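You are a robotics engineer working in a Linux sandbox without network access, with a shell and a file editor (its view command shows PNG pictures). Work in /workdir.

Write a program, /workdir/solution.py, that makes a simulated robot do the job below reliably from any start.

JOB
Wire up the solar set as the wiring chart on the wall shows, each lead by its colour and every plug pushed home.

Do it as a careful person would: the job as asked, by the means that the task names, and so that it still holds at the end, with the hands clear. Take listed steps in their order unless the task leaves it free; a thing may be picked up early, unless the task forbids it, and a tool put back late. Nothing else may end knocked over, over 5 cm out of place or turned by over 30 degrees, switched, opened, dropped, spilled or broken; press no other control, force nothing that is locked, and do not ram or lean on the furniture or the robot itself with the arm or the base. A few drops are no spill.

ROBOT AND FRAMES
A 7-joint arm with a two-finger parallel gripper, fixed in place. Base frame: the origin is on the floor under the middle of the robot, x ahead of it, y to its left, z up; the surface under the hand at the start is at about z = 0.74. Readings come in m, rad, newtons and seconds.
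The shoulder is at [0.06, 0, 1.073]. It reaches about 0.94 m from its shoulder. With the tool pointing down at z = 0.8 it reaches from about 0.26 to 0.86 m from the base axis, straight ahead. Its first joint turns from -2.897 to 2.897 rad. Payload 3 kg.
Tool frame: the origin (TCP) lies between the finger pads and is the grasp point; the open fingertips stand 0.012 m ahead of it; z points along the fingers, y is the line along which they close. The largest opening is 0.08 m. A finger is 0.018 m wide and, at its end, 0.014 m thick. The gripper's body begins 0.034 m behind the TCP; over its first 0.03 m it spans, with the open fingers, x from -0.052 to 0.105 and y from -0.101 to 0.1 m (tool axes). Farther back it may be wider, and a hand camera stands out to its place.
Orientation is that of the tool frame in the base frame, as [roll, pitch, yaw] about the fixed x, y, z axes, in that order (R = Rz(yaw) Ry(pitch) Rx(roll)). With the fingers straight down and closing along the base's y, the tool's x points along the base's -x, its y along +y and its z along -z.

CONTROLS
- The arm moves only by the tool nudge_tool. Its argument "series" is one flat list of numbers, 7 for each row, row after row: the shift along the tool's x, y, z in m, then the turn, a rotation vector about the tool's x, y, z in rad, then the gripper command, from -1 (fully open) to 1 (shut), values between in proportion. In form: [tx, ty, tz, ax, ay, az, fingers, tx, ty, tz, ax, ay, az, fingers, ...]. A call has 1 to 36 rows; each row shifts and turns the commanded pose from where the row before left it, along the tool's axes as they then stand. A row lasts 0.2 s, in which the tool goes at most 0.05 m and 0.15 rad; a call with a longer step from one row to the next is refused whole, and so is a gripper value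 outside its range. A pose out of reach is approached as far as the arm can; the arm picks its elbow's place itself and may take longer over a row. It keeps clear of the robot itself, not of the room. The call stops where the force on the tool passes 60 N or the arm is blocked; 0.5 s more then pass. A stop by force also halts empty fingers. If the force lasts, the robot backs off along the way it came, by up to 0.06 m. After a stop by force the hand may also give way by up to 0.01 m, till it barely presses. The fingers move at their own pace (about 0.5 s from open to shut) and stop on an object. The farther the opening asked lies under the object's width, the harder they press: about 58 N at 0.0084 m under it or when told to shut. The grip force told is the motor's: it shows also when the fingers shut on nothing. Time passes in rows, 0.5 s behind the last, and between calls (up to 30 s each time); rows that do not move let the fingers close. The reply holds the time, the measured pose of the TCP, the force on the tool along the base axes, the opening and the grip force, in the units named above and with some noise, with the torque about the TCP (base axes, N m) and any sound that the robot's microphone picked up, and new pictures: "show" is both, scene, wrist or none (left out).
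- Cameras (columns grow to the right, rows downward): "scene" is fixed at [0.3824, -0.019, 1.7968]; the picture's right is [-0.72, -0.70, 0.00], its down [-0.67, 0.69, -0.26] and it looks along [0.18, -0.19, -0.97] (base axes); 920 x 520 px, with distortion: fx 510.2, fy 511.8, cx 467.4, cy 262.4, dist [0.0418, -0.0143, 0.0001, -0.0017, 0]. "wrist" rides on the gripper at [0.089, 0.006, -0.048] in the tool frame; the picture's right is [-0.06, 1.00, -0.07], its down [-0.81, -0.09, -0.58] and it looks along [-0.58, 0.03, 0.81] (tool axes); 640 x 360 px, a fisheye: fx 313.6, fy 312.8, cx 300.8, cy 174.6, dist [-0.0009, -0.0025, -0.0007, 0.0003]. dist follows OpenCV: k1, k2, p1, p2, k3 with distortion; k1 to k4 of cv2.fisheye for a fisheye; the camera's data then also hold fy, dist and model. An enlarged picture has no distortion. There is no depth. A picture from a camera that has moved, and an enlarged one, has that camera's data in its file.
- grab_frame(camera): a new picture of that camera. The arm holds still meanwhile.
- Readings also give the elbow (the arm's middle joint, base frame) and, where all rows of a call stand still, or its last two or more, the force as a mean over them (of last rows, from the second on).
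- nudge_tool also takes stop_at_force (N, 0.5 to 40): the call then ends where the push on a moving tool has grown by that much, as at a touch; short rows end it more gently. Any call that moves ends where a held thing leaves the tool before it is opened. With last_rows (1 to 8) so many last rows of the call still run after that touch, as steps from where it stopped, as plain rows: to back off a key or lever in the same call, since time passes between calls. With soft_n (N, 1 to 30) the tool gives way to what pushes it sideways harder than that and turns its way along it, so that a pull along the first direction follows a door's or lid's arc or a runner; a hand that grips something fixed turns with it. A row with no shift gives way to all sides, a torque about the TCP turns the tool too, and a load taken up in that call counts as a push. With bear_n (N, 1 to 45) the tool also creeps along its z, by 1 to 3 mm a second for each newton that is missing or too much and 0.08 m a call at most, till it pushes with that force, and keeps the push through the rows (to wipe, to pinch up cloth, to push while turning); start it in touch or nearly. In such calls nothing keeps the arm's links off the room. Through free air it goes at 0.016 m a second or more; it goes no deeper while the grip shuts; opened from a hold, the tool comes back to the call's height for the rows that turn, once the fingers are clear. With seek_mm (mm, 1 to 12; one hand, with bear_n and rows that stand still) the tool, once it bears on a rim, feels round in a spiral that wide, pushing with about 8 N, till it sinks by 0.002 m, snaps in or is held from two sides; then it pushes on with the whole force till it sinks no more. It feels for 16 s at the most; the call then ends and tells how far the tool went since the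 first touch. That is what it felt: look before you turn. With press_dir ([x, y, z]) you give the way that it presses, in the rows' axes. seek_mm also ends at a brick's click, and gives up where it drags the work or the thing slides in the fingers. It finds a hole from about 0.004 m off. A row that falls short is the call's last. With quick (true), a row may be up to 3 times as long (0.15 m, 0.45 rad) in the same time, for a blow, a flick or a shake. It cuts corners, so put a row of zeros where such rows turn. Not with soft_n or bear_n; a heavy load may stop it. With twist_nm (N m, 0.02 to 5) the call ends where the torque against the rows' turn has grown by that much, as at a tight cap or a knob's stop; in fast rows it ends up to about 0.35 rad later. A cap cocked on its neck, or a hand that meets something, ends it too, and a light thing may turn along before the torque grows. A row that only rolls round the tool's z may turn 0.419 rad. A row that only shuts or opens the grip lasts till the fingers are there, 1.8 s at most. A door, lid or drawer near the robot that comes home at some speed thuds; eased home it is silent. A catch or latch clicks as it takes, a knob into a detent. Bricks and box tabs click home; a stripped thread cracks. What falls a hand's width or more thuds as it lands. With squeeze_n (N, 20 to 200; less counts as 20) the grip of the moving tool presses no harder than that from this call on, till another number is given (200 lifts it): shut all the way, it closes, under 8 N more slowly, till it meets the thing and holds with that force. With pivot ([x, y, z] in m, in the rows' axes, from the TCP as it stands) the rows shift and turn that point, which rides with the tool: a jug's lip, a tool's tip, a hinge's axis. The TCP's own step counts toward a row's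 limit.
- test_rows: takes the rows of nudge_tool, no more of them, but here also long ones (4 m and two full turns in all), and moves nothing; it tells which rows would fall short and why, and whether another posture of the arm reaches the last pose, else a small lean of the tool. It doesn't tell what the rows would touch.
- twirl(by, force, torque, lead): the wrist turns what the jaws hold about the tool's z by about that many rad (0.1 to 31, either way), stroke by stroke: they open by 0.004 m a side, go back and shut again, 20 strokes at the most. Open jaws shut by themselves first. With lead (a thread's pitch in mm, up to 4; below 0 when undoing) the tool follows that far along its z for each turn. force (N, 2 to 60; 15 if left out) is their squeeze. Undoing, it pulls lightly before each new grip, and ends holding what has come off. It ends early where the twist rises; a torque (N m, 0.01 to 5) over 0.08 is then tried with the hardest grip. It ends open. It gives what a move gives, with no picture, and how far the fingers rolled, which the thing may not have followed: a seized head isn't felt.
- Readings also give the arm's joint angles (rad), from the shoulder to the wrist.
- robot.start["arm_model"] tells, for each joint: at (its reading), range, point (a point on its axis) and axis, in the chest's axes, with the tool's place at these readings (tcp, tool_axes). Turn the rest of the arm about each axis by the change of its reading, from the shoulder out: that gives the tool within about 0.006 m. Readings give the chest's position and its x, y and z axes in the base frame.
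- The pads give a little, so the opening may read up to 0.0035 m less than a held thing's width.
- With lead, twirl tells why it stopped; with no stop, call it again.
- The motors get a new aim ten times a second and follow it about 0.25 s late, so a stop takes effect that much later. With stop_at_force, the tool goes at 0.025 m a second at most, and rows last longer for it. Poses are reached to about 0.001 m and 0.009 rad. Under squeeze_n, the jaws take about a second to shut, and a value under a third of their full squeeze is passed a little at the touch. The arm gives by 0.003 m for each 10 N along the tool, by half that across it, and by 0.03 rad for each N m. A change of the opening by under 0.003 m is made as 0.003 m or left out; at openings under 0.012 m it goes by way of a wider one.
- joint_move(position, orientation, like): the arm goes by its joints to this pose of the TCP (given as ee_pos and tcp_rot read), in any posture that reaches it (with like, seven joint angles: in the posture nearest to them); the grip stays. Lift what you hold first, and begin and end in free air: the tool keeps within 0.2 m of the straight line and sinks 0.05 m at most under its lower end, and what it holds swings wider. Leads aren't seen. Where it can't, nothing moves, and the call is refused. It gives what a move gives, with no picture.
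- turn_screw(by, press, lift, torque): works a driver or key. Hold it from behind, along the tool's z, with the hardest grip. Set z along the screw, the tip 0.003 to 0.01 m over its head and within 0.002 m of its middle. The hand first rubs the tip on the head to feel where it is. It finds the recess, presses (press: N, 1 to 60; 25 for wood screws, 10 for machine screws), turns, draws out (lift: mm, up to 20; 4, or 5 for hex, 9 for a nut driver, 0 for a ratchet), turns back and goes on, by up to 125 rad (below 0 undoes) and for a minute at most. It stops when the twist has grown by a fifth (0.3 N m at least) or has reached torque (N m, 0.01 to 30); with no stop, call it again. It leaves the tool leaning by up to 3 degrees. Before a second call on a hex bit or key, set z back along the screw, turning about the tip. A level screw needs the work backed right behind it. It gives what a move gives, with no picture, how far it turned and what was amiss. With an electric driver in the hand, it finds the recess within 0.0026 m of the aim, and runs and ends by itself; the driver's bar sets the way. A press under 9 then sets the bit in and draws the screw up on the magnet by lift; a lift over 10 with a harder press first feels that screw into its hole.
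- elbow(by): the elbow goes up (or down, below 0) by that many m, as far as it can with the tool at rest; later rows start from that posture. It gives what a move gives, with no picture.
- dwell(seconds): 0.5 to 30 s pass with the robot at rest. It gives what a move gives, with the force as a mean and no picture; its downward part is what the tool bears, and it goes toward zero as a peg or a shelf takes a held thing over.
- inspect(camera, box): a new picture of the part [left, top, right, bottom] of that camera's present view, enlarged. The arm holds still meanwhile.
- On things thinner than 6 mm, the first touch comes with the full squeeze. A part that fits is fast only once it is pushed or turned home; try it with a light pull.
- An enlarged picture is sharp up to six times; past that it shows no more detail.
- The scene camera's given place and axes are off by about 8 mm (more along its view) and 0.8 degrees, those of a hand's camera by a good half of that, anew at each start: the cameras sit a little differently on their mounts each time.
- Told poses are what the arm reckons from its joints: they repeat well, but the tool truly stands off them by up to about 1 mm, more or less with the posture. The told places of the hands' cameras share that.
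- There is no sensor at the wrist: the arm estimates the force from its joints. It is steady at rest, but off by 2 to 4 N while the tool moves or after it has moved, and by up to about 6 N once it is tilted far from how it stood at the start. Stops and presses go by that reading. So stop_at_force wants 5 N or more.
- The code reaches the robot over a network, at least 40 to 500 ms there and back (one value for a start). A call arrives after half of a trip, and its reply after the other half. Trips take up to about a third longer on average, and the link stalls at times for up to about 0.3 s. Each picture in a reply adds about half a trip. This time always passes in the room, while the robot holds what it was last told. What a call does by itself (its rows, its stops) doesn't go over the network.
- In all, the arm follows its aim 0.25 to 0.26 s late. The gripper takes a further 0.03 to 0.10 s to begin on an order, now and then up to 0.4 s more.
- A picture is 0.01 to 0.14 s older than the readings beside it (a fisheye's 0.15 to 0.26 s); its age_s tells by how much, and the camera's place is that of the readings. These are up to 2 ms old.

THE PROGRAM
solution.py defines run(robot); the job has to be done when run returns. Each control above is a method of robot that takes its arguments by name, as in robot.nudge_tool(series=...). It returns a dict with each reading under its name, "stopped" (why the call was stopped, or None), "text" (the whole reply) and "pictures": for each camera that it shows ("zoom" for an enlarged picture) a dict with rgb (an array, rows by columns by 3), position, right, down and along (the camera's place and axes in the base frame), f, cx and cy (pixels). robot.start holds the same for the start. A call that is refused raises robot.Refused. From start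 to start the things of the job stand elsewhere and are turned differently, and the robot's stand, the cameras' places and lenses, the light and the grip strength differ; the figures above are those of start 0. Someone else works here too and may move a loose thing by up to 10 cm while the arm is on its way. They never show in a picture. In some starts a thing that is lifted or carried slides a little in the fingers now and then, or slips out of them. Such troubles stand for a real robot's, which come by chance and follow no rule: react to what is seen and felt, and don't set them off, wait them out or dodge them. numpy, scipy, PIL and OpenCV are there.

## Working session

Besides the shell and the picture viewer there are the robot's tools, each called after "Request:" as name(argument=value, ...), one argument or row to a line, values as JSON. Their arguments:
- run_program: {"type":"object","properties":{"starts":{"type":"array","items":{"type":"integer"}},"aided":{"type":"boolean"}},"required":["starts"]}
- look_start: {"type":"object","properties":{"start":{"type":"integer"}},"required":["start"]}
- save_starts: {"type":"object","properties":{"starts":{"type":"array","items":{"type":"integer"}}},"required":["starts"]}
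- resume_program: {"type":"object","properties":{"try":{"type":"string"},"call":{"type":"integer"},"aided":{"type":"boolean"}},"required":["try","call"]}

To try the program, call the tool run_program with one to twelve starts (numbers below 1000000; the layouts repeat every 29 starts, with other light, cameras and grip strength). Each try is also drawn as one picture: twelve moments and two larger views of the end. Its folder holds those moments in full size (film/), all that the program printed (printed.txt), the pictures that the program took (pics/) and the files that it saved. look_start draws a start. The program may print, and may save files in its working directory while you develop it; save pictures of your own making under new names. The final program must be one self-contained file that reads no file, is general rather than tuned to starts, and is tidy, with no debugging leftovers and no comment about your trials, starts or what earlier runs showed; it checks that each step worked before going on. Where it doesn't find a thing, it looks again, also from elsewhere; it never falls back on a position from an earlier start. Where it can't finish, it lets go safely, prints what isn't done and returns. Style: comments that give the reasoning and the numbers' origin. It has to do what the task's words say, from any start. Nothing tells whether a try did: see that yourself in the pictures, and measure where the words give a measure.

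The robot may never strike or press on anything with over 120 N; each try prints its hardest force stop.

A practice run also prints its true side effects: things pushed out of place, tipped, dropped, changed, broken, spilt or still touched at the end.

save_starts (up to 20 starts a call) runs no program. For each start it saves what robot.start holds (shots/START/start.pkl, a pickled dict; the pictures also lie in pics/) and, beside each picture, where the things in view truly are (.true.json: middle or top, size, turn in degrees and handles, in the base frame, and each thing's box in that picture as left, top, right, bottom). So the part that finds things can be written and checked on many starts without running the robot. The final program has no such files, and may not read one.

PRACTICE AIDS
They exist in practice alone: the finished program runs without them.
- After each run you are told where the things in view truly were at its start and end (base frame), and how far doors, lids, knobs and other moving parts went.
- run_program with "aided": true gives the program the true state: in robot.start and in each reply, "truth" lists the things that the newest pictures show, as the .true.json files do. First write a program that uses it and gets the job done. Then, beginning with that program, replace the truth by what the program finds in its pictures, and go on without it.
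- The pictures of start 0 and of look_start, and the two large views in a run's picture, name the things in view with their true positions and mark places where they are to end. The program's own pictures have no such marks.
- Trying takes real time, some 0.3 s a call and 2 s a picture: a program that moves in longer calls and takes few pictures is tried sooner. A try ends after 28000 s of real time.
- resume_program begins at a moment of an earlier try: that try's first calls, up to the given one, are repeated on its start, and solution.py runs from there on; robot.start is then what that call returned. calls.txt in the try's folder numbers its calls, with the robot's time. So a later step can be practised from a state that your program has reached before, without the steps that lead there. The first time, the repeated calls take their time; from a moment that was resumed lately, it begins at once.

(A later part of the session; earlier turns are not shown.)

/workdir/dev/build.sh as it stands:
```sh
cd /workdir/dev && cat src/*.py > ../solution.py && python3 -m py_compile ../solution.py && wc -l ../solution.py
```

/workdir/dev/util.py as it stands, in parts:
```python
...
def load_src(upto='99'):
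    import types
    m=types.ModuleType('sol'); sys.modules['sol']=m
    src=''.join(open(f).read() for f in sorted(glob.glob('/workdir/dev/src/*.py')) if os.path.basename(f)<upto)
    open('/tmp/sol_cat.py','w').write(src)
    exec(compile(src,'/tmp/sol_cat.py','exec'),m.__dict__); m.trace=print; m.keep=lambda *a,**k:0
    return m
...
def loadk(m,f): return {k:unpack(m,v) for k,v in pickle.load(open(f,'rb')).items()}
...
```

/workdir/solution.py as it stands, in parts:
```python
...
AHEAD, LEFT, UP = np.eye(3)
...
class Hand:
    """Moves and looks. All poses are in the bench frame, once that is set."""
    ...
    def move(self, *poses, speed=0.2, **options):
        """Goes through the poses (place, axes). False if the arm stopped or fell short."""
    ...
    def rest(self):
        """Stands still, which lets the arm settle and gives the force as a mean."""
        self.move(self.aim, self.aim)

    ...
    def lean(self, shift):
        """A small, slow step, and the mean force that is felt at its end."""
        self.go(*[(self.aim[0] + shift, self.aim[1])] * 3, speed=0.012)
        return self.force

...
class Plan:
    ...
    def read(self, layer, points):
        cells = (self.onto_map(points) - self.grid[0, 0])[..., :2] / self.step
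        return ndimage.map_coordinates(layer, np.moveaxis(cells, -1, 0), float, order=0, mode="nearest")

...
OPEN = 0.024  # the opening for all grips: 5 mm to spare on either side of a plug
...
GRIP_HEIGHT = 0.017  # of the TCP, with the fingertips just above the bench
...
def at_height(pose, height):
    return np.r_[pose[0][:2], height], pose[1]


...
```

```bash
cd /workdir/dev/src; sed -n 1,330p 60_job.py
```

```text
# ---------------------------------------------------------------- the job

# At this tilt the block on the hand's front stays behind the plug's face and the camera above the bench.
TILT = 28 * DEG
GRIP_BACK = 0.029  # from the plug's face back to the TCP
GRIP_HEIGHT = 0.017  # of the TCP, with the fingertips just above the bench
CARRY_HEIGHT = 0.08  # the fingertips pass over the plugs in their sockets and the cords that hang from them
APPROACH_HEIGHT = 0.24  # the hand can turn above the fan, the tallest device in the front row
TRAVEL_HEIGHT = 0.3  # the hand passes over all devices
LOOK_DOWN = attitude(0, -15 * DEG)  # brings the bench under the camera into its picture
FINGER_SPAN = 0.023  # from the TCP to the outside of an open fingertip
PAD_GIVE = 0.0013  # by this the opening reads less than a held plug's width
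PINCH = 0.003  # the opening that holds a cord without wedging it into the pads
FULL_PUSH = 45  # the tightest fits take 42 N
ARM_GIVE = 0.0003  # m for each N


def at_height(pose, height):
    return np.r_[pose[0][:2], height], pose[1]


def times_at(log, colour, place):
    """How often a log of (colour, place) has that lead at about that place."""
    return sum(c == colour and np.linalg.norm((p - place)[:2]) < 0.015 for c, p in log)


class Job:
    """Looks, does one step and looks again, so that whatever slipped or was moved is seen anew."""

    def __init__(self, hand):
        self.hand = hand
        self.sockets = self.size = self.wiring = self.plan = self.room = None
        self.side_plan = None  # a map from a second place, made after a failure
        self.home = set()  # sockets whose plug has snapped home and stayed there
        self.filled = {}  # socket: colour of the plug seen in it
        self.ends = {}  # colour: its loose ends, from left to right
        self.grips = []  # (colour, place) of all grips so far
        self.failures = []  # and of those that came to nothing
        self.drawn_to = []  # (colour, goal) of the tugs since the last plug went home
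        self.cleared = Counter()  # socket: how often plugs were moved out of the way for it

    def find_bench(self):
        hand = self.hand
        view = hand.view(hand.robot.start["pictures"]["scene"], on_wrist=False)
        hand.go(at_height(hand.aim, max(hand.place[2], 1.14)))  # 0.4 m above the work
        for aside in (0, 0.25, -0.5, 0):  # the arm may hide the bench from the scene camera
            score, origin, heading = spot_bench(view, 0.74)
            if score > 1.2:
                hand.shift_frame(origin, heading)
                return self.withdraw()
            hand.nudge(aside * LEFT)
            view = hand.look("scene")
        raise Setback("the solar set was not found")

    def rise(self):
        """Takes the empty hand up and away from the devices, looking and feeling for a cord that hangs on it."""
        hand = self.hand
        for last_try in (False, False, False, True):
            if hand.place[2] > TRAVEL_HEIGHT - 0.01:
                return
            # Straight up is best. A wrist at the end of its bend is left as it is, and an arm that
            # would meet the robot's own stand makes for the middle of the bench.
            (x, y, z), axes = hand.aim
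            low, high, inwards = np.array([[x, y, max(z, 0.12)], [min(x, -0.12), y, TRAVEL_HEIGHT], [-0.16, y / 2, TRAVEL_HEIGHT]])
            ways = list(itertools.product([(low, axes), hand.stiff_wristed(low)],
                                          [(high, axes), hand.stiff_wristed(high), hand.stiff_wristed(inwards)]))
            halfway, top = next((way for way in ways if hand.can_follow(*way)), ways[-1])
            felt = hand.snags(halfway)
            hand.set_gap(OPEN)
            seen = not last_try and hand.cord_on_pads()
            if felt or seen or hand.snags(top):
                trace("  CAUGHT", felt, seen, hand.place, hand.force)  #DEV
                self.shed()
                if last_try:
                    raise Setback("the hand is caught in a cord")

    def shed(self):
        """Gets rid of a cord that hangs on a pad. Lying slack it keeps its direction, so a finger
        that is turned by over a right angle comes out from under it."""
        hand = self.hand
        heading = np.arctan2(-hand.axes[0, 1], hand.axes[1, 1])
        low = np.array([-0.16, np.clip(hand.place[1], -0.3, 0.3), 0.03]), attitude(heading, 0)
        hand.move(at_height(low, max(hand.place[2] - 0.04, CARRY_HEIGHT)), low, stop_at_force=7)
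        hand.set_gap(0.08)
        hand.snags((hand.aim[0], attitude(heading - np.copysign(110 * DEG, heading), 0)))

    def withdraw(self, aside=0.0):
        """Takes the empty hand to where it overlooks the bench."""
        hand = self.hand
        self.rise()
        lookout = np.array([-0.25, aside, 0.42]), LOOK_DOWN
        if not hand.swing_to(*lookout):
            hand.move(lookout, speed=0.1)
        hand.rest()

    # ------------------------------------------------------------ looking

    def overlook(self, aside):
        """Maps the whole bench. Gives the sockets in which the right plug is seen."""
        self.withdraw(aside)
        views = [self.hand.zoom(np.array([[-0.34, y, 0], [0.03, y, 0], [-0.2, y + 0.18, 0], [-0.2, y - 0.18, 0]]))
                 for y in (0.31, 0, -0.31)]
        self.plan = Plan(views, self.size, (-0.35, -BENCH_SIDE), (0.04, BENCH_SIDE), 0.001)
        self.views = views  #DEV
        return {n for colour, pair in self.wiring.items() for n in pair if self.plan.socket_colour(self.sockets[n]) == colour}

    def locate_leads(self, seen):
        # A plug that twice could not be pressed home only leans at its socket, and counts as loose.
        self.filled = {n: colour for colour, pair in self.wiring.items() for n in pair
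                       if n in self.home or (n in seen and times_at(self.failures, colour, self.sockets[n]) < 2)}
        self.ends = {colour: self.loose_ends(colour) for colour in COLOURS}
        self.room = Room(self.sockets, self.size, self.filled)
        self.filled = dict(sorted(self.filled.items())); views = self.views  #DEV
        n = keep("over", views=views, size=self.size, S=self.sockets, home=self.home, failures=self.failures, grips=self.grips, cleared=self.cleared, origin=self.hand.origin, frame=self.hand.frame, mount=self.hand.mount_error)  #DEV
        trace(f"\n== k{n} t={self.hand.reading['time_s']:.0f}", "".join((self.filled[i][0].upper() if i in self.home else self.filled[i][0]) if i in self.filled and i in seen else "?" if i in self.home else "." for i in range(8)), "out", [round(float(self.plan.sticks_out(c, self.sockets[i])) * 1000) for i, c in self.filled.items()], " ".join(c[0] + "(%d,%d" % tuple(p.place[:2] * 1000) + (")" if p.heading is None else ",%d,%.2f)" % (p.heading / DEG, p.misfit)) for c, v in self.ends.items() for p in v))  #DEV

    def anchors(self, colour):
        """The middles of a lead's plugs that are in sockets."""
        return [self.sockets[n] - PLUG_LENGTH / 2 * AHEAD for n, seen in self.filled.items() if seen == colour]

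    def loose_ends(self, colour):
        fixed = [self.plan.onto_map(anchor) for anchor in self.anchors(colour)]
        count = len(self.open_sockets(colour))
        if count == 0:
            return []
        ends = [plug for plug in self.plan.plugs(colour)
                if all(np.linalg.norm(plug.place - place) > 0.015 for place in fixed)][:count]
        if len(ends) < count:
            line = self.plan.cord(colour, next(iter(fixed + [end.place for end in ends]), None))
            if line is not None:
                ends += [End(line[-1]), End(line[0])][:count - len(ends)]
        # Left and right are told 0.06 m behind the plugs, as these may lie crossed.
        return sorted(ends, key=lambda end: 0.06 * np.sin(end.heading or 0) - end.place[1])

    def open_sockets(self, colour):
        return [n for n in self.wiring[colour] if n not in self.filled]

    def close_up(self, spot):
        """A fine map round a spot, from as nearly overhead as the wall allows."""
        hand = self.hand
        reach = np.array([min(spot[0] + 0.07, -0.08), np.clip(spot[1], -0.33, 0.33)]) - hand.shoulder[:2]
        reach *= min(1, 0.69 / np.linalg.norm(reach))  # farther out the elbow is nearly straight
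        hand.go((np.r_[hand.shoulder[:2] + reach, TRAVEL_HEIGHT], attitude(0, -8 * DEG)))
        hand.rest()
        view = hand.zoom(spot + 0.06 * np.array([AHEAD, -AHEAD, LEFT, -LEFT]))
        keep("close", view=view, size=self.size, spot=spot)  #DEV
        return Plan([view], self.size, spot - 0.06, spot + 0.06, 0.0005)

    # ------------------------------------------------------------ planning a plug's way to its socket

    def fingers_fit(self, plan, colour, pose, spare, span=FINGER_SPAN):
        """Whether the open fingers come down on bare bench, with no other lead between them."""
        place, axes = pose
        tip = np.r_[(place + 0.01 * axes[:, 2])[:2], CORD_WIDTH]
        along, across = np.mgrid[-1:1:13j, -1:1:37j] * np.reshape([0.007 + spare, span + spare], (2, 1, 1))
        points = tip + along[..., None] * np.cross(axes[:, 1], UP) + across[..., None] * axes[:, 1]
        return not any(plan.read(mask, points[abs(across) > OPEN / 2 + 0.002] if other == colour else points).any()
                       for other, mask in plan.masks.items())

    def grip_on(self, plug):
        place = plug.place + (self.size * PLUG_LENGTH / 2 - GRIP_BACK) * level(plug.heading)
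        return at_height((place, attitude(plug.heading, TILT)), GRIP_HEIGHT)

    def cornered(self, end, spare=0.005):
        """Whether a plug is hidden, or lies where the hand has no room or reach to take it for plugging in."""
        return end.heading is None or not (self.room.allows(self.grip_on(end), spare=spare)
                                           and self.hand.reaches(*self.grip_on(end)))

    def home_pose(self, number, roll, back=0.0, above=0.011):
        """The hand's pose with its plug so far back from home. The TCP is so far above the
        plug's axis, and may be rolled about it, as the pin is round."""
        return self.sockets[number] + above * turn(roll * AHEAD) @ UP - (GRIP_BACK + back) * AHEAD, attitude(0, TILT, roll)

    def roll_for(self, number):
        """The least roll with which the arm can push into a socket."""
        for roll in np.array([0, -12, 12, -24, 24]) * DEG:
            if self.hand.reaches(*self.home_pose(number, roll, -0.02)):
                return roll
        return 0.0

    def route(self, plan, colour, plug, number, spare):
        """Clear poses from the grip on a plug to just before a socket, or None."""
        if self.cornered(plug, spare) or plan.covered(colour, plug):
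            return None
        grip = self.grip_on(plug)
        if not self.fingers_fit(plan, colour, grip, spare):
            return None
        roll = self.roll_for(number)
        # On a long way the lead is dragged along, which is done well away from the other plugs.
        far = abs(plug.place[1] - self.sockets[number, 1]) > 0.2
        for back in (0.13, 0.17) if far else (0.05, 0.1, 0.15):
            poses = [grip, at_height(grip, CARRY_HEIGHT), at_height(self.home_pose(number, roll, back), CARRY_HEIGHT),
                     self.home_pose(number, roll, 0.02)]
            if self.room.allows(*poses, spare=spare):
                return poses
        return None

    # ------------------------------------------------------------ planning a tug

    def free_space(self, colour, points):
        """How far the points are from the other leads."""
        others = np.any([mask for other, mask in self.plan.masks.items() if other != colour], 0)
        return self.plan.read(ndimage.distance_transform_edt(~others), points) * self.plan.step

    def in_the_air(self, colour, points):
        """Whether a stretch of cord stands in an arch, so that from a second place it seems to lie elsewhere."""
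        return self.side_plan is not None and not self.side_plan.read(
            ndimage.maximum_filter(self.side_plan.masks[colour], 5), points).all()

    def shade(self, number, points):
        """How deep the points lie in the area that a socket's cord will bar to the fingers: 0.04 m round
        the 0.15 m for which it hangs in the air. Between sockets close together it never comes down."""
        pair = self.sockets[next(pair for pair in self.wiring.values() if number in pair), 1]
        span = pair if np.ptp(pair) < 0.2 else self.sockets[[number], 1]
        return 0.04 - np.hypot(np.maximum(abs(points[..., 1] - span.mean()) - np.ptp(span) / 2, 0),
                               np.maximum(-0.15 - points[..., 0], 0))

    def tug_goals(self, colour, end, number, line, index, avoid):
        """Where the cord's point of that index had best be drawn, the best first: places, each with
        the plug as it will lie then. The shade of the sockets to avoid is no place for it."""
        spot, length = line[index], CORD_STEP * index
        stiff = end.heading is not None and length < 0.06  # so short an end turns with the hand
        x, y, heading = (axis.ravel() for axis in np.meshgrid(
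            np.arange(-0.23, -0.1, 0.015), np.arange(-0.36, 0.37, 0.01), np.array([-70, -35, 0, 35, 70]) * DEG if stiff else 0))
        goals = np.c_[x, y, np.full_like(x, spot[2])]
        if not stiff:  # a longer one trails behind
            heading = np.arctan2(*(line[0] - goals).T[1::-1])
        pointing = np.c_[np.cos(heading), np.sin(heading), 0 * x]
        plugs = goals + length * pointing
        drawn = np.linalg.norm(plugs - line[0], axis=1) if stiff else np.linalg.norm(line[0] - goals, axis=1) - length
        way = np.linalg.norm(goals - spot, axis=1)

        # Drawn far by its middle, a lead folds up; and one that is plugged in must keep some slack.
        # The traced line cuts loops short, but each lead is at least 0.2 m longer than its sockets are apart.
        allowed = (drawn > 0.02) & (way < (0.25 if stiff else 0.17))
        whole = max(CORD_STEP * len(line), np.ptp(self.sockets[self.wiring[colour], 1]) + 0.2)
        for anchor in self.anchors(colour):
            allowed &= np.linalg.norm(goals - anchor, axis=1) < whole - length - 0.05

        # The merit is in metres. The plug should come to lie mid-bench with room for both fingers, ...
        aside = np.cross(pointing, UP)
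        needed = np.array([plugs + 0.01 * pointing, *(plugs - 0.01 * pointing + side * aside for side in (-0.018, 0.018))])
        staying = line[min(index + 25, len(line) - 1):]  # farther than 0.125 m from the grip, the cord hardly moves
        merit = 6 * np.minimum(self.free_space(colour, needed), cKDTree(staying).query(needed)[0]).min(0).clip(0, 0.025)
        merit -= 3 * np.maximum(abs(plugs[:, :2] - [-0.16, 0]) - [0.06, 0.33], 0).sum(1)
        merit -= 5 * np.max([0 * x, *(self.shade(n, plugs) + 0.015 for n in avoid)], 0)
        # ... after a short tug, towards its socket, that really moves it; a hidden one may be far in.
        merit += 2 * np.minimum(drawn, 0.12 if end.heading is None else 0.04)
        merit -= 0.5 * way + 0.2 * abs(plugs[:, 1] - self.sockets[number, 1])
        # Its cord should bend little, stay on the bench and make no loop round the other end.
        merit += 0.03 * (pointing * (AHEAD + unit(goals - staying[0]))).sum(1)
        merit -= 2 * np.maximum(BENCH_FRONT - (goals - 0.06 * pointing)[:, 0], 0)
        side = 1 if number == self.wiring[colour][0] else -1
        merit -= 2 * np.clip(0.08 - side * (plugs[:, 1] - line[-1, 1]), 0, 0.1)
        # Loose leads that are laid over each other in turn get plaited, and their plugs should stay bare.
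        track, trail = np.linspace(spot, goals, 80), np.linspace(staying[0], goals, 30)
        for other, mask in self.plan.masks.items():
            if other != colour and self.ends[other]:
                merit -= 0.06 * self.plan.read(mask, track).any(0)
                apart = np.min([np.linalg.norm(trail - plug.place, axis=2) for plug in self.ends[other]], (0, 1))
                merit -= 5 * np.maximum(0.03 - apart, 0)
        # Within about 0.5 m of the shoulder the wrist runs out of bend; and what did not help is not repeated.
        for centre, radius in [(self.hand.shoulder, 0.5), *((goal, 0.07) for c, goal in self.drawn_to if c == colour)]:
            merit -= 2 * np.maximum(radius - np.linalg.norm((goals - centre)[:, :2], axis=1), 0)

        best = [(goals[n], End(plugs[n], heading[n])) for n in np.argsort(-merit) if allowed[n]][:150]
        if stiff:  # the plug's pose is known, so it can be put where it is easy to take
            yield from ((goal, plug) for goal, plug in best if self.room.allows(self.grip_on(plug), spare=0.01)
                        and self.hand.posture(*self.grip_on(plug)) is not None)
        yield from best[:20]

    def tug_grips(self, colour, end, line, choosy):
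        """The grips on a lead that there is room for, from its end on: index along the line, where
        the end points once the pads have aligned it, the hand's heading and tilt, and its pose.
        Unless choosy, a grip may take another cord along."""
        # Taken behind its boot, a plug droops, so that a cord on its nose slides off.
        first = 7 if end.heading is not None and self.plan.covered(colour, end) else 1
        near, far = range(first, min(12, len(line) - 3), 2), range(13, len(line) - 3, 2)
        # A plug's body is three cords tall, so the fingertips can close on it above cords that lie flat.
        raised = [] if end.heading is None else [1, 0]
        hanging = any(self.shade(n, end.place) > 0 for n in self.filled)
        kinds = [(near, 0, FINGER_SPAN), (raised, CORD_WIDTH, OPEN / 2 if hanging else 0), (far, 0, FINGER_SPAN)]
        for index, lift, span in [(n, *kind) for indices, *kind in (kinds if choosy else kinds[1:]) for n in indices]:
            spot = line[index]
            if (spot[0] < BENCH_FRONT + 0.004 or times_at(self.failures, colour, spot) > (index < 3)
                    or times_at(self.grips, colour, spot) > 1 + (index < 3)):
                continue
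            on_body = end.heading is not None and index < 3
            if choosy and not on_body and self.in_the_air(colour, line[max(index - 2, 0):index + 3]):
                continue
            outward = end.heading if on_body else np.arctan2(*(line[max(index - 2, 0)] - line[index + 2])[1::-1])
            most = 15 if index < 4 else 25  # so much askew, a body or a cord still has 3 mm to either finger
            skews = np.array([0, 180, most, -most, 180 + most, 180 - most]) * DEG
            for skew, tilt in itertools.product(skews, (10 * DEG, TILT)):
                heading = wrap(outward + skew)
                grip = at_height((spot - 0.004 * level(heading), attitude(heading, tilt)), GRIP_HEIGHT + lift)
                if (abs(heading) < 125 * DEG and (not choosy or self.fingers_fit(self.plan, colour, grip, 0.004, span))
                        and self.room.allows(grip, spare=0.007) and self.hand.reaches(*grip)):
                    yield index, heading + np.pi * (np.cos(skew) < 0), heading, tilt, grip

    def tug_routes(self, colour, end, number, line, avoid, choosy):
        """For each grip, the poses that lead to the best goal which it can reach."""
        for index, outward, heading, tilt, grip in self.tug_grips(colour, end, line, choosy):
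            limit = (100 if index < 12 else 35) * DEG  # a long end would be slung round
            for place, plug in self.tug_goals(colour, end, number, line, index, avoid):
                swing = np.clip(wrap(plug.heading - outward), -limit, limit)
                goal = at_height((place, attitude(heading + swing, tilt)), GRIP_HEIGHT)
                # A hidden end that is lifted may climb onto a device, so it is drawn low where the way is free.
                low = end.heading is None and self.free_space(colour, np.linspace(grip[0], goal[0], 40)).min() > 0.01
                height = 0.03 if low else CARRY_HEIGHT
                poses = [grip, at_height(grip, height), at_height(goal, height), goal]
                if abs(heading + swing) < 125 * DEG and self.room.allows(*poses) and self.hand.reaches(*goal):
                    _notes[id(poses)] = ("tug", colour, "end", line[0, :2].round(3), "index", str(index) + "h" * bool(grip[0][2] > GRIP_HEIGHT) + "B" * (not choosy), "spot", line[index, :2].round(3), "goal", place[:2], (np.array([outward, heading, tilt, swing]) / DEG).round(), "avoid", avoid)  #DEV
                    yield poses
                    break

    def tug_step(self, colour, end, number, avoid, choosy):
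        """A step that draws an end into the open, if possible without a change of posture. Or None."""
        others = [*map(self.plan.onto_map, self.anchors(colour)), *(e.place for e in self.ends[colour] if e is not end)]
        line = self.plan.cord(colour, end.place, next(iter(others), None))
        if line is None:
            return None
        best = None
        for poses in itertools.islice(self.tug_routes(colour, end, number, line, avoid, choosy), 20):
            if self.hand.can_follow(at_height(poses[0], APPROACH_HEIGHT), *poses):
                best = poses
                break
            best = best or poses
```

```bash
cd /workdir/dev/src; sed -n 331,641p 60_job.py
```

```text
        if not best:
            return self.rake_step(colour, number, line)
        trace(*_notes[id(best)], "height", best[1][0][2])  #DEV
        return colour, best[0][0], partial(self.tug, colour, best)

    def rake_step(self, colour, number, line):
        """A step that draws back a cord which runs along the devices, nearer than the hand's half width,
        and so cannot be gripped: the fingertips come down beyond it and slide over the bench. Or None."""
        ways = []
        for before, spot, after in zip(line, line[2:], line[4:]):
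            start, goal = ((np.array([x, spot[1], GRIP_HEIGHT]), attitude(0, TILT)) for x in (spot[0] + 0.025, -0.17))
            free = self.free_space(colour, np.linspace(start[0], goal[0], 40)).min()
            if (spot[0] > -0.12 and abs(unit(after - before)[0]) < 0.6 and free > FINGER_SPAN
                    and not times_at(self.grips, colour, start[0]) and self.room.allows(start, goal)):
                ways.append((free - 0.3 * abs(spot[1] - self.sockets[number, 1]), start, goal))
        if not ways:
            return None
        _, start, goal = max(ways, key=lambda way: way[0])
        trace("tug", colour, "index R", start[0])  #DEV
        return colour, start[0], partial(self.rake, start, goal)

    # ------------------------------------------------------------ choosing the next step

    def pairings(self, colour, tidy):
        """Which ends may go to which sockets now. Left goes to left, and to be tidy neither end
        is taken past the other, since that may twist the lead into a loop."""
        pairs = list(zip(self.ends[colour], self.open_sockets(colour)))
        if len(pairs) < 2 or not tidy:
            return pairs
        (left, left_socket), (right, right_socket) = pairs
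        room = self.sockets[left_socket, 1] - right.place[1], left.place[1] - self.sockets[right_socket, 1]
        return [pair for pair, apart in zip(pairs, room) if apart >= min(0.07, max(room))]

    def cost(self, colour, end, number):
        """In metres. Leads that lie by their sockets come first, and one that is begun is finished. It is
        begun at its easier end, so that it cannot bunch up when the other is drawn out. Leads that cross
        over are laid on top, but their cornered plugs are got out while all still lies flat."""
        way = abs(end.place[1] - self.sockets[number, 1])
        if len(self.ends[colour]) == 2:
            if not self.cornered(end):
                way += 0.3
            elif way > 0.2 and not self.filled:
                way -= 0.5
            else:
                way += 0.5 if end.heading is None else 0.35
        return way + 0.05 * sum(c == colour for c, _ in self.failures)

    def next_step(self, tidy=True, choosy=True):
        """The best thing to do now: the lead's colour, where it is taken, and the action. Or None."""
        for number, colour in self.filled.items():
            if number not in self.home:
                return colour, self.sockets[number], partial(self.press, colour, number)
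        order = sorted(((colour, *pair) for colour in COLOURS for pair in self.pairings(colour, tidy)),
                       key=lambda task: self.cost(*task))

        def tug_for(rank):
            earlier = [n for other, _, n in order[:rank] if other != order[rank][0]]
            return self.tug_step(*order[rank], earlier, choosy)

        for rank, (colour, end, number) in enumerate(order):
            if times_at(self.failures, colour, end.place) or not self.route(self.plan, colour, end, number, 0.005):
                if step := tug_for(rank):
                    return step
                continue
            for later in range(rank + 1, len(order)):  # a plug that this cord would cover is moved away first
                other, other_end, _ = order[later]
                if (other != colour and self.cleared[number] < 2 and self.shade(number, other_end.place) > 0
                        and (step := tug_for(later))):
                    self.cleared[number] += 1
                    trace("clear")  #DEV
                    return step
            return colour, end.place, partial(self.plug_in, colour, end, number)
        return None

    # ------------------------------------------------------------ acting

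    def come_down(self, poses):
        """Brings the open hand to just above the first pose, in a posture that gets through all of them."""
        hand = self.hand
        hand.gap = OPEN
        place, axes = poses[0]
        above = [at_height(poses[0], height) for height in (APPROACH_HEIGHT, place[2] + 0.085, place[2] + 0.03)]
        perch = np.array([-0.2, 0.7 * place[1], 0.38]), axes
        for swing in (None, 0, 1, -1):
            if swing is not None:
                trace("swing", swing)  #DEV
                hand.move((perch[0], hand.aim[1]))
                hand.swing_to(*perch, swing)
            if self.room.allows(hand.aim, *above) and hand.can_follow(*above, *poses):
                # Near the shoulder the elbow may take another way than was foretold, so it is asked again.
                if hand.move(*above[:2], speed=0.15) and hand.can_follow(above[2], *poses):
                    return hand.go(above[2], speed=0.05)
                hand.go(above[0], speed=0.15)
        raise Setback("the arm cannot follow the way")

    def touch_down(self, grip, spare):
        """Feels for the bench with the fingertips and lifts them just clear. They may stand higher by the spare."""
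        hand = self.hand
        if hand.move(at_height(grip, GRIP_HEIGHT + 0.003), speed=0.015, stop_at_force=7):
            hand.move(at_height(grip, GRIP_HEIGHT - 0.008), speed=0.004, stop_at_force=6)
        if hand.place[2] > GRIP_HEIGHT + spare:
            raise Setback("the hand came down on something")
        hand.nudge(0.0008 * UP)

    def tug(self, colour, poses):
        hand = self.hand
        self.drawn_to.append((colour, poses[-1][0]))
        self.come_down(poses)
        self.touch_down(poses[0], spare=0.007)
        if poses[0][0][2] > max(GRIP_HEIGHT, hand.aim[0][2]):
            hand.go(poses[0], speed=0.015)
        hand.set_gap(PINCH, gently=True)
        hand.rest()  # the fingers overshoot on a thin cord, and take a moment to come back
        trace("  tug grip", hand.place, hand.opening, hand.reading["grip_force"])  #DEV
        if hand.reading["grip_force"] < 0.5:  # a pinched cord gives about 4 N
            raise Setback("the fingers missed the cord")
        hand.go(*poses[1:3], stop_at_force=SNAG_FORCE)
        trace("  tug end", hand.opening, hand.reading["grip_force"])  #DEV
        self.let_go()

    def rake(self, start, goal):
        self.come_down([start, goal])
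        self.touch_down(start, spare=0.007)
        self.hand.go(goal, stop_at_force=SNAG_FORCE)

    def plug_in(self, colour, end, number):
        hand = self.hand
        trace("plug_in", colour, end.place[:2], round(end.heading / DEG), "->", number)  #DEV
        plan = self.close_up(end.place)
        plugs = [plug for plug in plan.plugs(colour) if np.linalg.norm(plug.place - end.place) < 0.025]
        poses = plugs and self.route(plan, colour, plugs[0], number, spare=0.002)
        trace("  close", [((p.place - end.place)[:2].round(4) * 1000, round((p.heading - end.heading) / DEG), round(float(p.misfit), 2)) for p in plugs])  #DEV
        if not poses:
            raise Setback("seen from close by, the plug cannot be taken")
        roll = self.roll_for(number)
        self.come_down([*poses, self.home_pose(number, roll, -0.015)])
        self.touch_down(poses[0], spare=0.003)
        hand.set_gap(0)
        back = (poses[0][0] - hand.place) @ level(plugs[0].heading)
        above = hand.place[2] - (hand.opening + PAD_GIVE) / 2  # a square body is as tall as it is wide
        trace("  grip", ((hand.place - poses[0][0]) * 1000).round(1), "open", round((hand.opening - self.size * PLUG_WIDTH) * 1000, 1), "roll", round(roll / DEG), hand.reading["joint angles"])  #DEV
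        self.check_grip()
        hand.go(*poses[1:3], stop_at_force=SNAG_FORCE)
        with self.at_socket(colour, number):
            hand.go(self.home_pose(number, roll, 0.02, above), stop_at_force=SNAG_FORCE)
            self.check_grip()
            self.held()  #DEV
            self.insert(*self.home_pose(number, roll, back, above))

    def held(self):  #DEV
        hand = self.hand  #DEV
        keep("held", view=hand.zoom(hand.place + np.array([[0, .025, .015], [0, -.025, -.035]]) @ attitude(0, TILT) @ hand.axes.T), place=hand.place, axes=hand.axes, size=self.size)  #DEV

    def check_grip(self):
        # A body that its cord has rolled onto an edge is up to a fifth wider.
        if not 0.88 < (self.hand.opening + PAD_GIVE) / (self.size * PLUG_WIDTH) < 1.25:
            raise Setback("the fingers do not hold the plug's body")

    def push(self, home):
        """Pushes the held plug in steps of about 7 N, till it snaps home or gets no farther. The arm
        also gives sideways under the load, which would jam the pin, so the aim yields to that force.
        False if the pin has only met the socket's rim."""
        hand = self.hand
        step = 0.002 * AHEAD
        unloaded = hand.lean(step * (hand.place[0] < home[0] - PIN_LENGTH))
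        depths, full = [], 0
        log = []  #DEV
        while len(depths) < 30 and full < 3 and "snap" not in hand.heard:
            force = hand.lean(step) - unloaded
            load, sideways, depth = -force[0], force * [0, 1, 1], hand.place[0] - home[0]
            log.append("%.1f:%d/%d" % (depth * 1000, load, np.linalg.norm(sideways)))  #DEV
            if depth > 0.006:  # the plug slides in the fingers
                break
            if load > 5 or depths:
                depths.append(depth)
                full += load > FULL_PUSH
                if load > 22 and depth < -0.55 * PIN_LENGTH and depth - depths[0] < 0.001:
                    trace("    push rim", ((hand.place - home) * 1000).round(1), *log)  #DEV
                    return False
                step = ARM_GIVE * sideways + AHEAD * (0 if load > FULL_PUSH else 0.002 if np.linalg.norm(sideways) < 3 else 0.0007)
        trace("    push", hand.heard or "stuck", max(int(x.split(":")[1].split("/")[0]) for x in log), ((hand.place - home) * 1000).round(1), *log)  #DEV
        return True

    def insert(self, home, axes):
        hand = self.hand
        # The socket's mouth takes the pin from 1.6 mm off, so seven aims cover 3 mm all round.
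        ring = [0.0022 * turn(angle * DEG * AHEAD) @ UP for angle in (180, 0, 120, 300, 240, 60)]
        for offset in (0 * UP, *ring):
            hand.go((home + offset - (PIN_LENGTH + 0.006) * AHEAD, axes), speed=0.01)
            hand.settle()
            if self.push(home):
                return
            hand.move((hand.place - 0.005 * AHEAD, axes), speed=0.015)

    def press(self, colour, number):
        """Takes hold of a plug that sticks in its socket but is not known to be home, and pushes it."""
        hand = self.hand
        trace("press", number)  #DEV
        home, axes = self.home_pose(number, self.roll_for(number))
        grip = home - np.clip(self.plan.sticks_out(colour, self.sockets[number]), 0, PIN_LENGTH) * AHEAD, axes
        self.come_down([grip, (home + 0.015 * AHEAD, axes)])
        hand.go(grip, speed=0.015, stop_at_force=7)
        hand.settle()
        hand.set_gap(0)
        self.check_grip()
        with self.at_socket(colour, number):
            self.push(home)

    @contextmanager
    def at_socket(self, colour, number):
        """Ends the work at a socket. A plug that has snapped home is let go; any other is brought
        over a free spot, since once set down it lies level for a new grip."""
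        hand = self.hand
        try:
            yield
        except Setback as setback:
            trace("  at socket:", setback)  #DEV
            pass
        hand.move((hand.place, hand.aim[1]), speed=0.02)  # takes the push off, or the hand would spring forward
        if "snap" in hand.heard:
            hand.set_gap(OPEN)
            self.home.add(number)
            self.drawn_to.clear()
            return
        hand.move((np.r_[min(hand.place[0], -GRIP_BACK - 0.035), hand.place[1:]], hand.aim[1]), speed=0.01)
        if hand.heard: trace("  HEARD back", hand.heard)  #DEV
        hand.heard = ""  # a pop at this point tells nothing about the other plugs
        spots = np.array([[x, hand.place[1] + y, 0] for x in (-0.11, -0.14, -0.17) for y in (0, 0.03, -0.03)])
        spot = spots[np.minimum(self.free_space(colour, spots + 0.01 * AHEAD), 0.04).argmax()]
        hand.move(at_height((spot, attitude(0, TILT)), CARRY_HEIGHT), stop_at_force=SNAG_FORCE)
        raise Setback("the plug did not go home")

    def let_go(self):
        """Sets down whatever is held. A cord is let go at the sockets' height, the highest at which
        cords hang: pressed lower, it could spring up between the fingers and onto a pad."""
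        hand = self.hand
        if hand.gap < OPEN and hand.opening > 0.0005:
            while not self.room.allows(at_height(hand.aim, GRIP_HEIGHT), spare=0.002) and hand.place[0] > -0.2:
                if not hand.nudge(-0.02 * AHEAD, stop_at_force=SNAG_FORCE):
                    break
            height = SOCKET_HEIGHT + 0.005 if hand.opening < CORD_WIDTH else GRIP_HEIGHT + 0.002
            hand.move(at_height(hand.aim, height), speed=0.02, stop_at_force=6)
        hand.set_gap(OPEN)

    # ------------------------------------------------------------ the whole

    def take_stock(self, after_failure):
        """Looks the bench over and gives the next step, or None when all is done or nothing helps."""
        before, popped = self.plan, "pop" in self.hand.heard
        if after_failure:
            self.overlook(-0.15)
        self.side_plan = self.plan if after_failure else None
        unseen = set(self.home)
        for aside in (0, 0.15, -0.15):  # what is missed from one place is looked for from others
            seen = self.overlook(aside)
            unseen -= seen
            if popped and self.home and not unseen:  # a plug was pulled loose, but still hangs in its socket
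                self.home.remove(max(self.home, key=lambda n: self.plan.sticks_out(self.filled[n], self.sockets[n])
                                     - before.sticks_out(self.filled[n], self.sockets[n])))
                popped = False
            self.locate_leads(seen)
            if unseen:
                continue
            if len(self.home) == len(self.sockets):
                return None
            # Only the devices really hide a plug.
            missed = [colour for colour, ends in self.ends.items() if len(self.open_sockets(colour))
                      > sum(end.heading is not None or end.place[0] > -0.03 for end in ends)]
            if not missed and (step := self.next_step()):
                return step
            last = self.grips and self.grips[-1][0]
            if not aside and last in missed and not self.anchors(last) and all(e.heading is None for e in self.ends[last]):
                trace("  CAUGHT missing")  #DEV
                self.shed()  # a lead that is gone from the bench may hang on the hand
        self.home -= unseen
        self.locate_leads(seen)
        return self.next_step() or self.next_step(tidy=False) or self.next_step(tidy=False, choosy=False)

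    def work(self):
        hand = self.hand
        self.find_bench()
        self.sockets, self.size = survey(hand)
        self.wiring = read_chart(hand)
        trace("sockets", self.sockets.T * 1000, self.wiring, "frame", hand.origin, hand.frame[:2, 0])  #DEV
        failed = False
        while (step := self.take_stock(failed)) and len(self.grips) < 90:  # six times the grips that the job takes
            colour, place, action = step
            self.grips.append((colour, place))
            hand.heard, failed = "", False
            try:
                action()
            except Setback as setback:
                trace("  SETBACK", setback, self.hand.place, self.hand.force, self.hand.opening)  #DEV
                failed = True
                self.failures.append((colour, place))
                self.let_go()
            self.rise()
            if self.hand.heard not in ("", "snap"): trace("  HEARD", self.hand.heard)  #DEV


def run(robot):
    job = Job(Hand(robot))
    try:
        job.work()
    except (Setback, robot.Refused) as trouble:
        print(f"Had to stop: {trouble}.")
        with suppress(Setback, robot.Refused):
            job.let_go()
            job.rise()
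    missing = [name for number, name in enumerate(SOCKET_NAMES) if number not in job.home]
    print(f"Not done: no plug is home in {', '.join(missing)}." if missing else "All eight plugs are home.")
```

```bash
cd /workdir/runs; ls | tail -15; d=$(ls -d 035*231*); ls $d | head -20; grep -n "row 8" -B6 -A6 $d/trace.txt | cut -c1-400; head -5 $d/calls.txt | cut -c1-300
```

```text
034_start192
034_start199
034_start202
035_start181
035_start183
035_start184
035_start187
035_start204
035_start209
035_start214
035_start220
035_start221
035_start228
035_start231
035_start250
calls.txt
film
film.png
k001_survey.pkl
k002_survey.pkl
k003_survey.pkl
k004_survey.pkl
k005_survey.pkl
k006_survey.pkl
k007_survey.pkl
k008_survey.pkl
k009_survey.pkl
k010_survey.pkl
k011_over.pkl
k012_pads.pkl
k013_over.pkl
k014_pads.pkl
k015_over.pkl
k016_close.pkl
k017_held.pkl
3-sockets [[   2.0918   -0.4643   -0.2289   -0.0659    0.0227    0.2721    0.9702    1.2357]
4- [ 330.92    175.3975   61.423    20.5156  -20.5224  -61.4162 -175.1401 -329.8938]
5- [  36.6088   37.1111   37.14     37.2078   37.2558   37.2939   37.6629   38.2735]] {'yellow': [0, 2], 'green': [4, 6], 'red': [5, 7], 'white': [1, 3]} frame [0.6101 0.41   0.7355] [0.7077 0.7065]
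6-
7-== k11 t=44 ........ out [] y(-79,351,-14,0.14) y(-91,25,-4,0.07) g(-132,307,42,0.12) g(-59,102,20,0.07) r(9,-92) r(-32,-373,-17,0.13) w(-11,-131,-34,0.08) w(-126,-283,-24,0.15)
8-tug white end [-0.012 -0.131] index 5 spot [-0.032 -0.117] goal [-0.11 -0.16] [-8. -8. 28.  8.] avoid [] height 0.08
9:move: stopped in row 8: the force on the tool passed its limit at 60 N (the readings are from after the stop); the commanded pose is now the measured one [] [0.311, 0.84, 0.192, 1.936, 0.295, -0.105, -0.543]
10-  tug grip [-0.0383 -0.1165  0.0184] 0.0041 0.1
11-  SETBACK the fingers missed the cord [-0.0383 -0.1165  0.0184] [ 0.6233 -1.1874 -2.84  ] 0.0041
12-
13-== k13 t=83 ........ out [] y(-78,351,-14,0.14) y(-90,25,-4,0.07) g(-131,308,42,0.11) g(-59,102,20,0.07) r(8,-92) r(-32,-374,-16,0.14) w(-10,-131,-35,0.07) w(-125,-284,-27,0.14)
14-tug white end [-0.01  -0.131] index 33 spot [-0.152 -0.145] goal [-0.215 -0.28 ] [23. 23. 10. 13.] avoid [] height 0.08
15-  tug grip [-0.158  -0.1463  0.0167] 0.0029 25.9
1 1.0 s nudge_tool
2 4.2 s joint_move
3 5.2 s nudge_tool
4 7.6 s nudge_tool
5 8.6 s nudge_tool
```

```bash
cd /workdir/runs; d=035_start231; sed -n 36,75p $d/calls.txt; cat /workdir/dev/mkres.py; cat /workdir/dev/mkprobe.py
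```

```text
36 41.1 s inspect
37 43.1 s joint_move
38 44.1 s nudge_tool
39 44.2 s inspect
40 44.3 s inspect
41 44.5 s inspect
42 45.6 s test_rows
43 45.7 s test_rows
44 49.5 s nudge_tool
45 49.6 s test_rows
46 51.4 s nudge_tool
47 53.8 s nudge_tool
48 55.8 s nudge_tool
49 56.6 s nudge_tool
50 58.7 s nudge_tool
51 59.7 s nudge_tool
52 61.7 s nudge_tool
53 62.9 s nudge_tool
54 63.0 s test_rows
55 66.6 s nudge_tool
56 67.6 s nudge_tool
57 67.7 s inspect
58 76.3 s nudge_tool
59 78.7 s joint_move
60 79.7 s nudge_tool
61 79.8 s inspect
62 79.9 s inspect
63 80.0 s inspect
64 82.0 s joint_move
65 83.0 s nudge_tool
66 83.1 s inspect
67 83.2 s inspect
68 83.3 s inspect
69 84.3 s test_rows
70 84.4 s test_rows
71 88.0 s nudge_tool
72 88.1 s test_rows
73 89.9 s nudge_tool
74 92.3 s nudge_tool
75 94.6 s nudge_tool
# usage: mkres.py run kNN gap  -> solution.py that resumes the job with the state of that overview
from util import *
m=load_src(); k=loadk(m,f'../runs/{sys.argv[1]}/k{int(sys.argv[2]):03d}_over.pkl')
s=''.join(open(f).read() for f in sorted(glob.glob('src/*.py')))
s+=f'''
def run(robot):
    robot.start=dict(robot.start); robot.start["pictures"]=robot.grab_frame(camera="wrist")["pictures"]
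    robot.start.setdefault("arm_model",{pickle.load(open('../shots/%d/start.pkl'%(int(sys.argv[1].split('start')[1])%29),'rb'))['arm_model']!r})
    hand=Hand(robot); hand.origin=np.array({k['origin'].tolist()}); hand.frame=np.array({k['frame'].tolist()}); hand.mount_error=np.array({k['mount'].tolist()}); hand.aim=hand.place,hand.axes; hand.gap={sys.argv[3]}
    job=Job(hand); S=np.array({k['S'].tolist()}); job.home={k['home']!r}; job.room=Room(S,{k['size']},job.home)
    job.find_bench=job.let_go
    globals()["survey"]=lambda h:(S,{k['size']}); globals()["read_chart"]=lambda h:{{'yellow': [0, 2], 'green': [4, 6], 'red': [5, 7], 'white': [1, 3]}}
    job.work(); print(job.home)
'''
open('../solution.py','w').write(s)
from util import *
m=load_src(); FR={}
for r in sys.argv[1:]:
    k=loadk(m,sorted(glob.glob(f'../runs/{r}/k*_over.pkl'))[0]); FR[r]=(k['origin'].tolist(),k['frame'].tolist())
s=''.join(open(f).read() for f in sorted(glob.glob('src/*.py')))
s+=f'''
def run(robot):
    t=robot.start["time_s"]
    robot.start=dict(robot.start); robot.start["pictures"]=robot.grab_frame(camera="wrist")["pictures"]
    robot.start.setdefault("arm_model",{pickle.load(open('../shots/0/start.pkl','rb'))['arm_model']!r})
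    FR={list(FR.values())!r}
    o,f=FR[0 if t<500 else 1 if t<700 else 2]
    hand=Hand(robot); hand.origin=np.array(o); hand.frame=np.array(f); hand.aim=hand.place,hand.axes; hand.gap=OPEN
    (x,y,z),axes=hand.aim; hd=np.arctan2(-axes[0,1],axes[1,1])
    print(hand.place,hd/DEG,hand.reading["joint angles"],(hand.kinematics.points[0]-hand.origin)@hand.frame)
    A=dict(same=lambda p:(np.array(p),axes),st=lambda p:hand.stiff_wristed(np.array(p)))
    H={{f"{{n}},{{b}},{{h}}":A[n]([x-b,y,h]) for n in A for b,h in ((0,.12),(0,.08),(.06,.12))}}
    T={{f"{{n}},{{w}}":A[n](p) for n in A for w,p in (("up",[min(x,-.12),y,.3]),("mid",[-.16,y/2,.3]),("0",[-.12,0,.3]))}}
    print([(b,(turn_vector(t[1]@axes.T)/DEG).round()) for b,t in (*H.items(),*T.items()) if b[1]=="t"])
    for a,h in H.items():
        print(a, [b for b,t in T.items() if hand.can_follow(h,t)] if hand.can_follow(h) else None)
'''
open('../solution.py','w').write(s)
```

```bash
cd /workdir/dev; cat > mkp2.py <<'EOF'
from util import *
m=load_src(); r='035_start231'
k=loadk(m,sorted(glob.glob(f'../runs/{r}/k*_over.pkl'))[0])
s=''.join(open(f).read() for f in sorted(glob.glob('src/*.py')))
s+=f'''
def run(robot):
    robot.start=dict(robot.start); robot.start["pictures"]=robot.grab_frame(camera="wrist")["pictures"]
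    robot.start.setdefault("arm_model",{pickle.load(open('../shots/28/start.pkl','rb'))['arm_model']!r})
    hand=Hand(robot); hand.origin=np.array({k['origin'].tolist()}); hand.frame=np.array({k['frame'].tolist()}); hand.aim=hand.place,hand.axes; hand.gap=OPEN
    top=hand.aim
    for rep in range(3):
        hand.move(at_height(top, GRIP_HEIGHT - 0.008), speed=0.004, stop_at_force=6, show="wrist")
        print(hand.place, hand.force, hand.reading["stopped"], hand.reading["joint angles"])
        hand.move(top, speed=0.015); hand.rest()
    for i in range(10):
        hand.lean(-0.0007*UP); print(hand.place, hand.force, hand.reading["torque"], hand.reading["joint angles"])
        if np.linalg.norm(hand.force)>12: break
'''
open('../solution.py','w').write(s)
EOF
python3 mkp2.py
```

```text
(no output)
```

Request:
resume_program(
  try="035_start231",
  call=47,
)

```text
start 231: the program ran to its end; ended at 77 s after 20 calls; force stops 0; side effects: solar white lead a is still touched; picture: runs/036_start231/film.png
truly, at the start (base frame, m): yellow lead middle [0.322, 0.414, 0.74]; yellow plug middle [0.304, 0.601, 0.744], turned -61.0 degrees; yellow plug middle [0.525, 0.362, 0.744], turned -49.0 degrees; red lead middle [0.698, 0.253, 0.742]; red plug middle [0.848, 0.122, 0.744], turned -60.0 degrees; red plug middle [0.801, 0.431, 0.744], turned -81.0 degrees; white lead middle [0.631, 0.188, 0.74]; white plug middle [0.692, 0.308, 0.744], turned -80.0 degrees; white plug middle [0.718, 0.119, 0.744], turned -67.0 degrees; green lead middle [0.373, 0.411, 0.74]; green plug middle [0.493, 0.438, 0.744], turned -24.0 degrees; green plug middle [0.298, 0.532, 0.744], turned -3.0 degrees
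truly, at the end (base frame, m): yellow lead middle [0.322, 0.414, 0.74]; yellow plug middle [0.304, 0.601, 0.744], turned -61.0 degrees; yellow plug middle [0.525, 0.362, 0.744], turned -49.0 degrees; red lead middle [0.698, 0.253, 0.742]; red plug middle [0.848, 0.122, 0.744], turned -60.0 degrees; red plug middle [0.801, 0.431, 0.744], turned -80.0 degrees; white lead middle [0.63, 0.19, 0.74]; white plug middle [0.69, 0.31, 0.744], turned -81.0 degrees; white plug middle [0.718, 0.119, 0.744], turned -69.0 degrees; green lead middle [0.373, 0.411, 0.74]; green plug middle [0.493, 0.438, 0.744], turned -24.0 degrees; green plug middle [0.298, 0.532, 0.744], turned -3.0 degrees; furred valve middle [0.808, -0.111, 0.75], turned -59.0 degrees
[-0.0369 -0.1157  0.019 ] [-0.6355 -1.0612 -3.4   ] stopped in row 7: the force on the tool changed by as much as was asked; the commanded pose now lies on the row's line, as far along as the tool got [0.321, 0.836, 0.185, 1.937, 0.295, -0.108, -0.541]
[-0.037  -0.1142  0.0196] [-0.8474 -1.2735 -3.2   ] stopped in row 5: the force on the tool changed by as much as was asked; the commanded pose now lies on the row's line, as far along as the tool got [0.316, 0.831, 0.188, 1.936, 0.295, -0.089, -0.538]
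[-0.0368 -0.1139  0.0191] [-0.2112 -1.0608 -4.2   ] stopped in row 6: the force on the tool changed by as much as was asked; the commanded pose now lies on the row's line, as far along as the tool got [0.314, 0.834, 0.192, 1.939, 0.293, -0.105, -0.539]
[-0.0357 -0.1145  0.0201] [-0.0697 -1.1456 -3.29  ] [0.09, 0.07, 0.01] [0.319, 0.833, 0.185, 1.932, 0.29, -0.087, -0.541]
[-0.0358 -0.1144  0.0189] [ 0.2562 -1.8383 -3.35  ] [0.17, 0.16, 0.08] [0.319, 0.834, 0.185, 1.93, 0.29, -0.087, -0.541]
[-0.0358 -0.1144  0.018 ] [-0.4718 -2.2844 -2.26  ] [0.23, 0.22, 0.17] [0.319, 0.838, 0.187, 1.93, 0.288, -0.089, -0.541]
[-0.0358 -0.1144  0.0181] [-0.4506 -2.2349 -2.31  ] [0.23, 0.23, 0.17] [0.319, 0.838, 0.187, 1.93, 0.288, -0.089, -0.541]
[-0.0356 -0.1143  0.0172] [-0.0265 -2.1072 -2.19  ] [0.2, 0.2, 0.18] [0.319, 0.84, 0.187, 1.929, 0.288, -0.091, -0.543]
[-0.0356 -0.1143  0.0172] [-0.2741 -1.9165 -0.14  ] [0.18, 0.22, 0.16] [0.319, 0.84, 0.187, 1.929, 0.288, -0.091, -0.541]
[-0.0356 -0.1143  0.0172] [-0.734  -1.6553  1.77  ] [0.17, 0.24, 0.17] [0.318, 0.84, 0.187, 1.929, 0.288, -0.093, -0.543]
[-0.0356 -0.1143  0.0172] [-0.7057 -1.6128  1.87  ] [0.19, 0.23, 0.18] [0.318, 0.84, 0.187, 1.929, 0.288, -0.093, -0.543]
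[-0.0357 -0.1142  0.0172] [-1.4201 -1.3377  3.72  ] [0.19, 0.25, 0.17] [0.318, 0.84, 0.187, 1.929, 0.288, -0.093, -0.543]
[-0.0357 -0.1142  0.0172] [-2.0992 -1.0271  5.43  ] [0.19, 0.3, 0.17] [0.318, 0.841, 0.188, 1.929, 0.288, -0.093, -0.543]
```

```bash
cd /workdir; sh dev/build.sh; grep -H "passed its limit" runs/*/trace.txt runs/*/printed.txt 2>/dev/null | cut -c1-330; python3 -c "
import pickle
s=pickle.load(open('shots/0/start.pkl','rb')); print(s['arm_model'])"
```

```text
1383 ../solution.py
runs/010_start0/trace.txt:move: stopped in row 15: the force on the tool passed its limit at 60 N (the readings are from after the stop); the commanded pose is now the measured one [] [-0.145, 0.335, 0.134, 2.714, 0.499, 0.215, -2.632]
runs/015_start15/trace.txt:move: stopped in row 3: the force on the tool passed its limit at 76 N (the readings are from after the stop); the commanded pose is now the measured one [] [0.82, 0.426, 0.431, 2.258, 0.527, 0.028, -1.005]
runs/015_start15/trace.txt:move: stopped in row 3: the force on the tool passed its limit at 97 N (the readings are from after the stop); the commanded pose is now the measured one [] [0.904, 0.283, 0.255, 2.299, -0.051, 0.375, -0.515]
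runs/015_start15/trace.txt:move: stopped in row 3: the force on the tool passed its limit at 85 N (the readings are from after the stop); the commanded pose is now the measured one [] [0.995, 0.267, 0.162, 2.211, -0.152, 0.559, -0.347]
runs/024_start162/trace.txt:move: stopped in row 1: the force on the tool passed its limit at 60 N (the readings are from after the stop); the commanded pose is now the measured one [] [0.735, 0.611, 0.138, 2.096, 2.014, 0.059, -2.274]
runs/035_start231/trace.txt:move: stopped in row 8: the force on the tool passed its limit at 60 N (the readings are from after the stop); the commanded pose is now the measured one [] [0.311, 0.84, 0.192, 1.936, 0.295, -0.105, -0.543]
runs/005_start0/printed.txt:stopped stopped in row 3: the force on the tool passed its limit at 97 N (the readings are from after the stop); the commanded pose is now the measured one
{'at': [-0.07714, -0.32865, -0.16581, 2.52532, -0.06597, 0.94195, -0.19478], 'range': [[-2.86234, 2.86234], [-1.72788, 1.72788], [-2.86234, 2.86234], [0.10472, 3.03687], [-2.86234, 2.86234], [-0.57596, 3.12414], [-3.64774, 2.07694]], 'point': [[0.06, 0.0, 0.0], [0.06, 0.0, 0.0], [-0.0417, 0.0079, 0.2991], [0.0341, -0.0117, 0.3254], [0.3851, -0.0867, 0.166], [0.3851, -0.0867, 0.166], [0.4714, -0.1038, 0.059]], 'axis': [[0.0, 0.0, 1.0], [0.0771, 0.997, 0.0], [-0.3218, 0.0249, 0.9465], [0.2318, 0.9713, 0.0533], [0.7932, -0.157, -0.5884], [0.1942, 0.981, -0.0001], [-0.0002, 0.0, -1.0]], 'slides': [False, False, False, False, False, False, False], 'tcp': [0.4714, -0.1038, -0.041], 'tool_axes': [[-1.0, 0.0006, 0.0002], [0.0006, 1.0, 0.0], [-0.0002, 0.0, -1.0]]}
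```

```bash
cd /workdir/dev; cp -r src src_v5; cat > final.sh <<'EOF'
cd /workdir/dev && cat src/*.py | grep -v '#DEV' > ../solution.py && python3 -m py_compile ../solution.py && wc -l ../solution.py
EOF
sh final.sh; awk 'length > 120 {print FILENAME": "FNR": "length}' ../solution.py | wc -l; awk 'length > 120 {print FNR": "$0}' ../solution.py; python3 -m pyflakes ../solution.py 2>&1 | head; python3 -m pycodestyle --version; python3 -m flake8 --version; python3 -m pylint --version; python3 --version; cat rep.py
```

```text
1329 ../solution.py
11
196:         return place, self.frame.T @ self.kinematics.carried(self.reading["joint angles"], self.origin + self.frame @ place)
305:         view = self.zoom(np.concatenate([pads + self.axes @ [0, edge, edge] for edge in (-0.005, 0.005)]).reshape(-1, 3))
531:         self.seen = (margins.max(0) > 1) & (x < far) & (abs(y) < BENCH_SIDE - np.where(x < BENCH_FRONT + 0.004, 0.025, 0.01))
626:         nose = plug.place + 0.005 * UP + np.linspace(0, self.size * (PLUG_LENGTH / 2 + PIN_LENGTH) * level(plug.heading), 24)
785:             low, high, inwards = np.array([[x, y, max(z, 0.12)], [min(x, -0.12), y, TRAVEL_HEIGHT], [-0.16, y / 2, TRAVEL_HEIGHT]])
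824:         return {n for colour, pair in self.wiring.items() for n in pair if self.plan.socket_colour(self.sockets[n]) == colour}
887:         return self.sockets[number] + above * turn(roll * AHEAD) @ UP - (GRIP_BACK + back) * AHEAD, attitude(0, TILT, roll)
939:             np.arange(-0.23, -0.1, 0.015), np.arange(-0.36, 0.37, 0.01), np.array([-70, -35, 0, 35, 70]) * DEG if stiff else 0))
957:         needed = np.array([plugs + 0.01 * pointing, *(plugs - 0.01 * pointing + side * aside for side in (-0.018, 0.018))])
1206:                 step = ARM_GIVE * sideways + AHEAD * (0 if load > FULL_PUSH else 0.002 if np.linalg.norm(sideways) < 3 else 0.0007)
1294:             if not aside and last in missed and not self.anchors(last) and all(e.heading is None for e in self.ends[last]):
python3.13: No module named pyflakes
Python 3.13.15
class F:
    def __init__(s,f): s.f='/workdir/dev/src/'+f; s.s=open(s.f).read()
    def __enter__(s): return s
    def __exit__(s,t,*a):
        if t is None: open(s.f,'w').write(s.s)
    def rep(s,a,b):
        assert s.s.count(a)==1,(s.s.count(a),a)
        s.s=s.s.replace(a,b)
    def cut(s,a,b,new):
        assert s.s.count(a)==1,(s.s.count(a),a)
        i=s.s.index(a); j=s.s.index(b,i) if b else len(s.s); s.s=s.s[:i]+new+s.s[j:]
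python3.13: No module named pycodestyle
python3.13: No module named flake8
python3.13: No module named pylint
```

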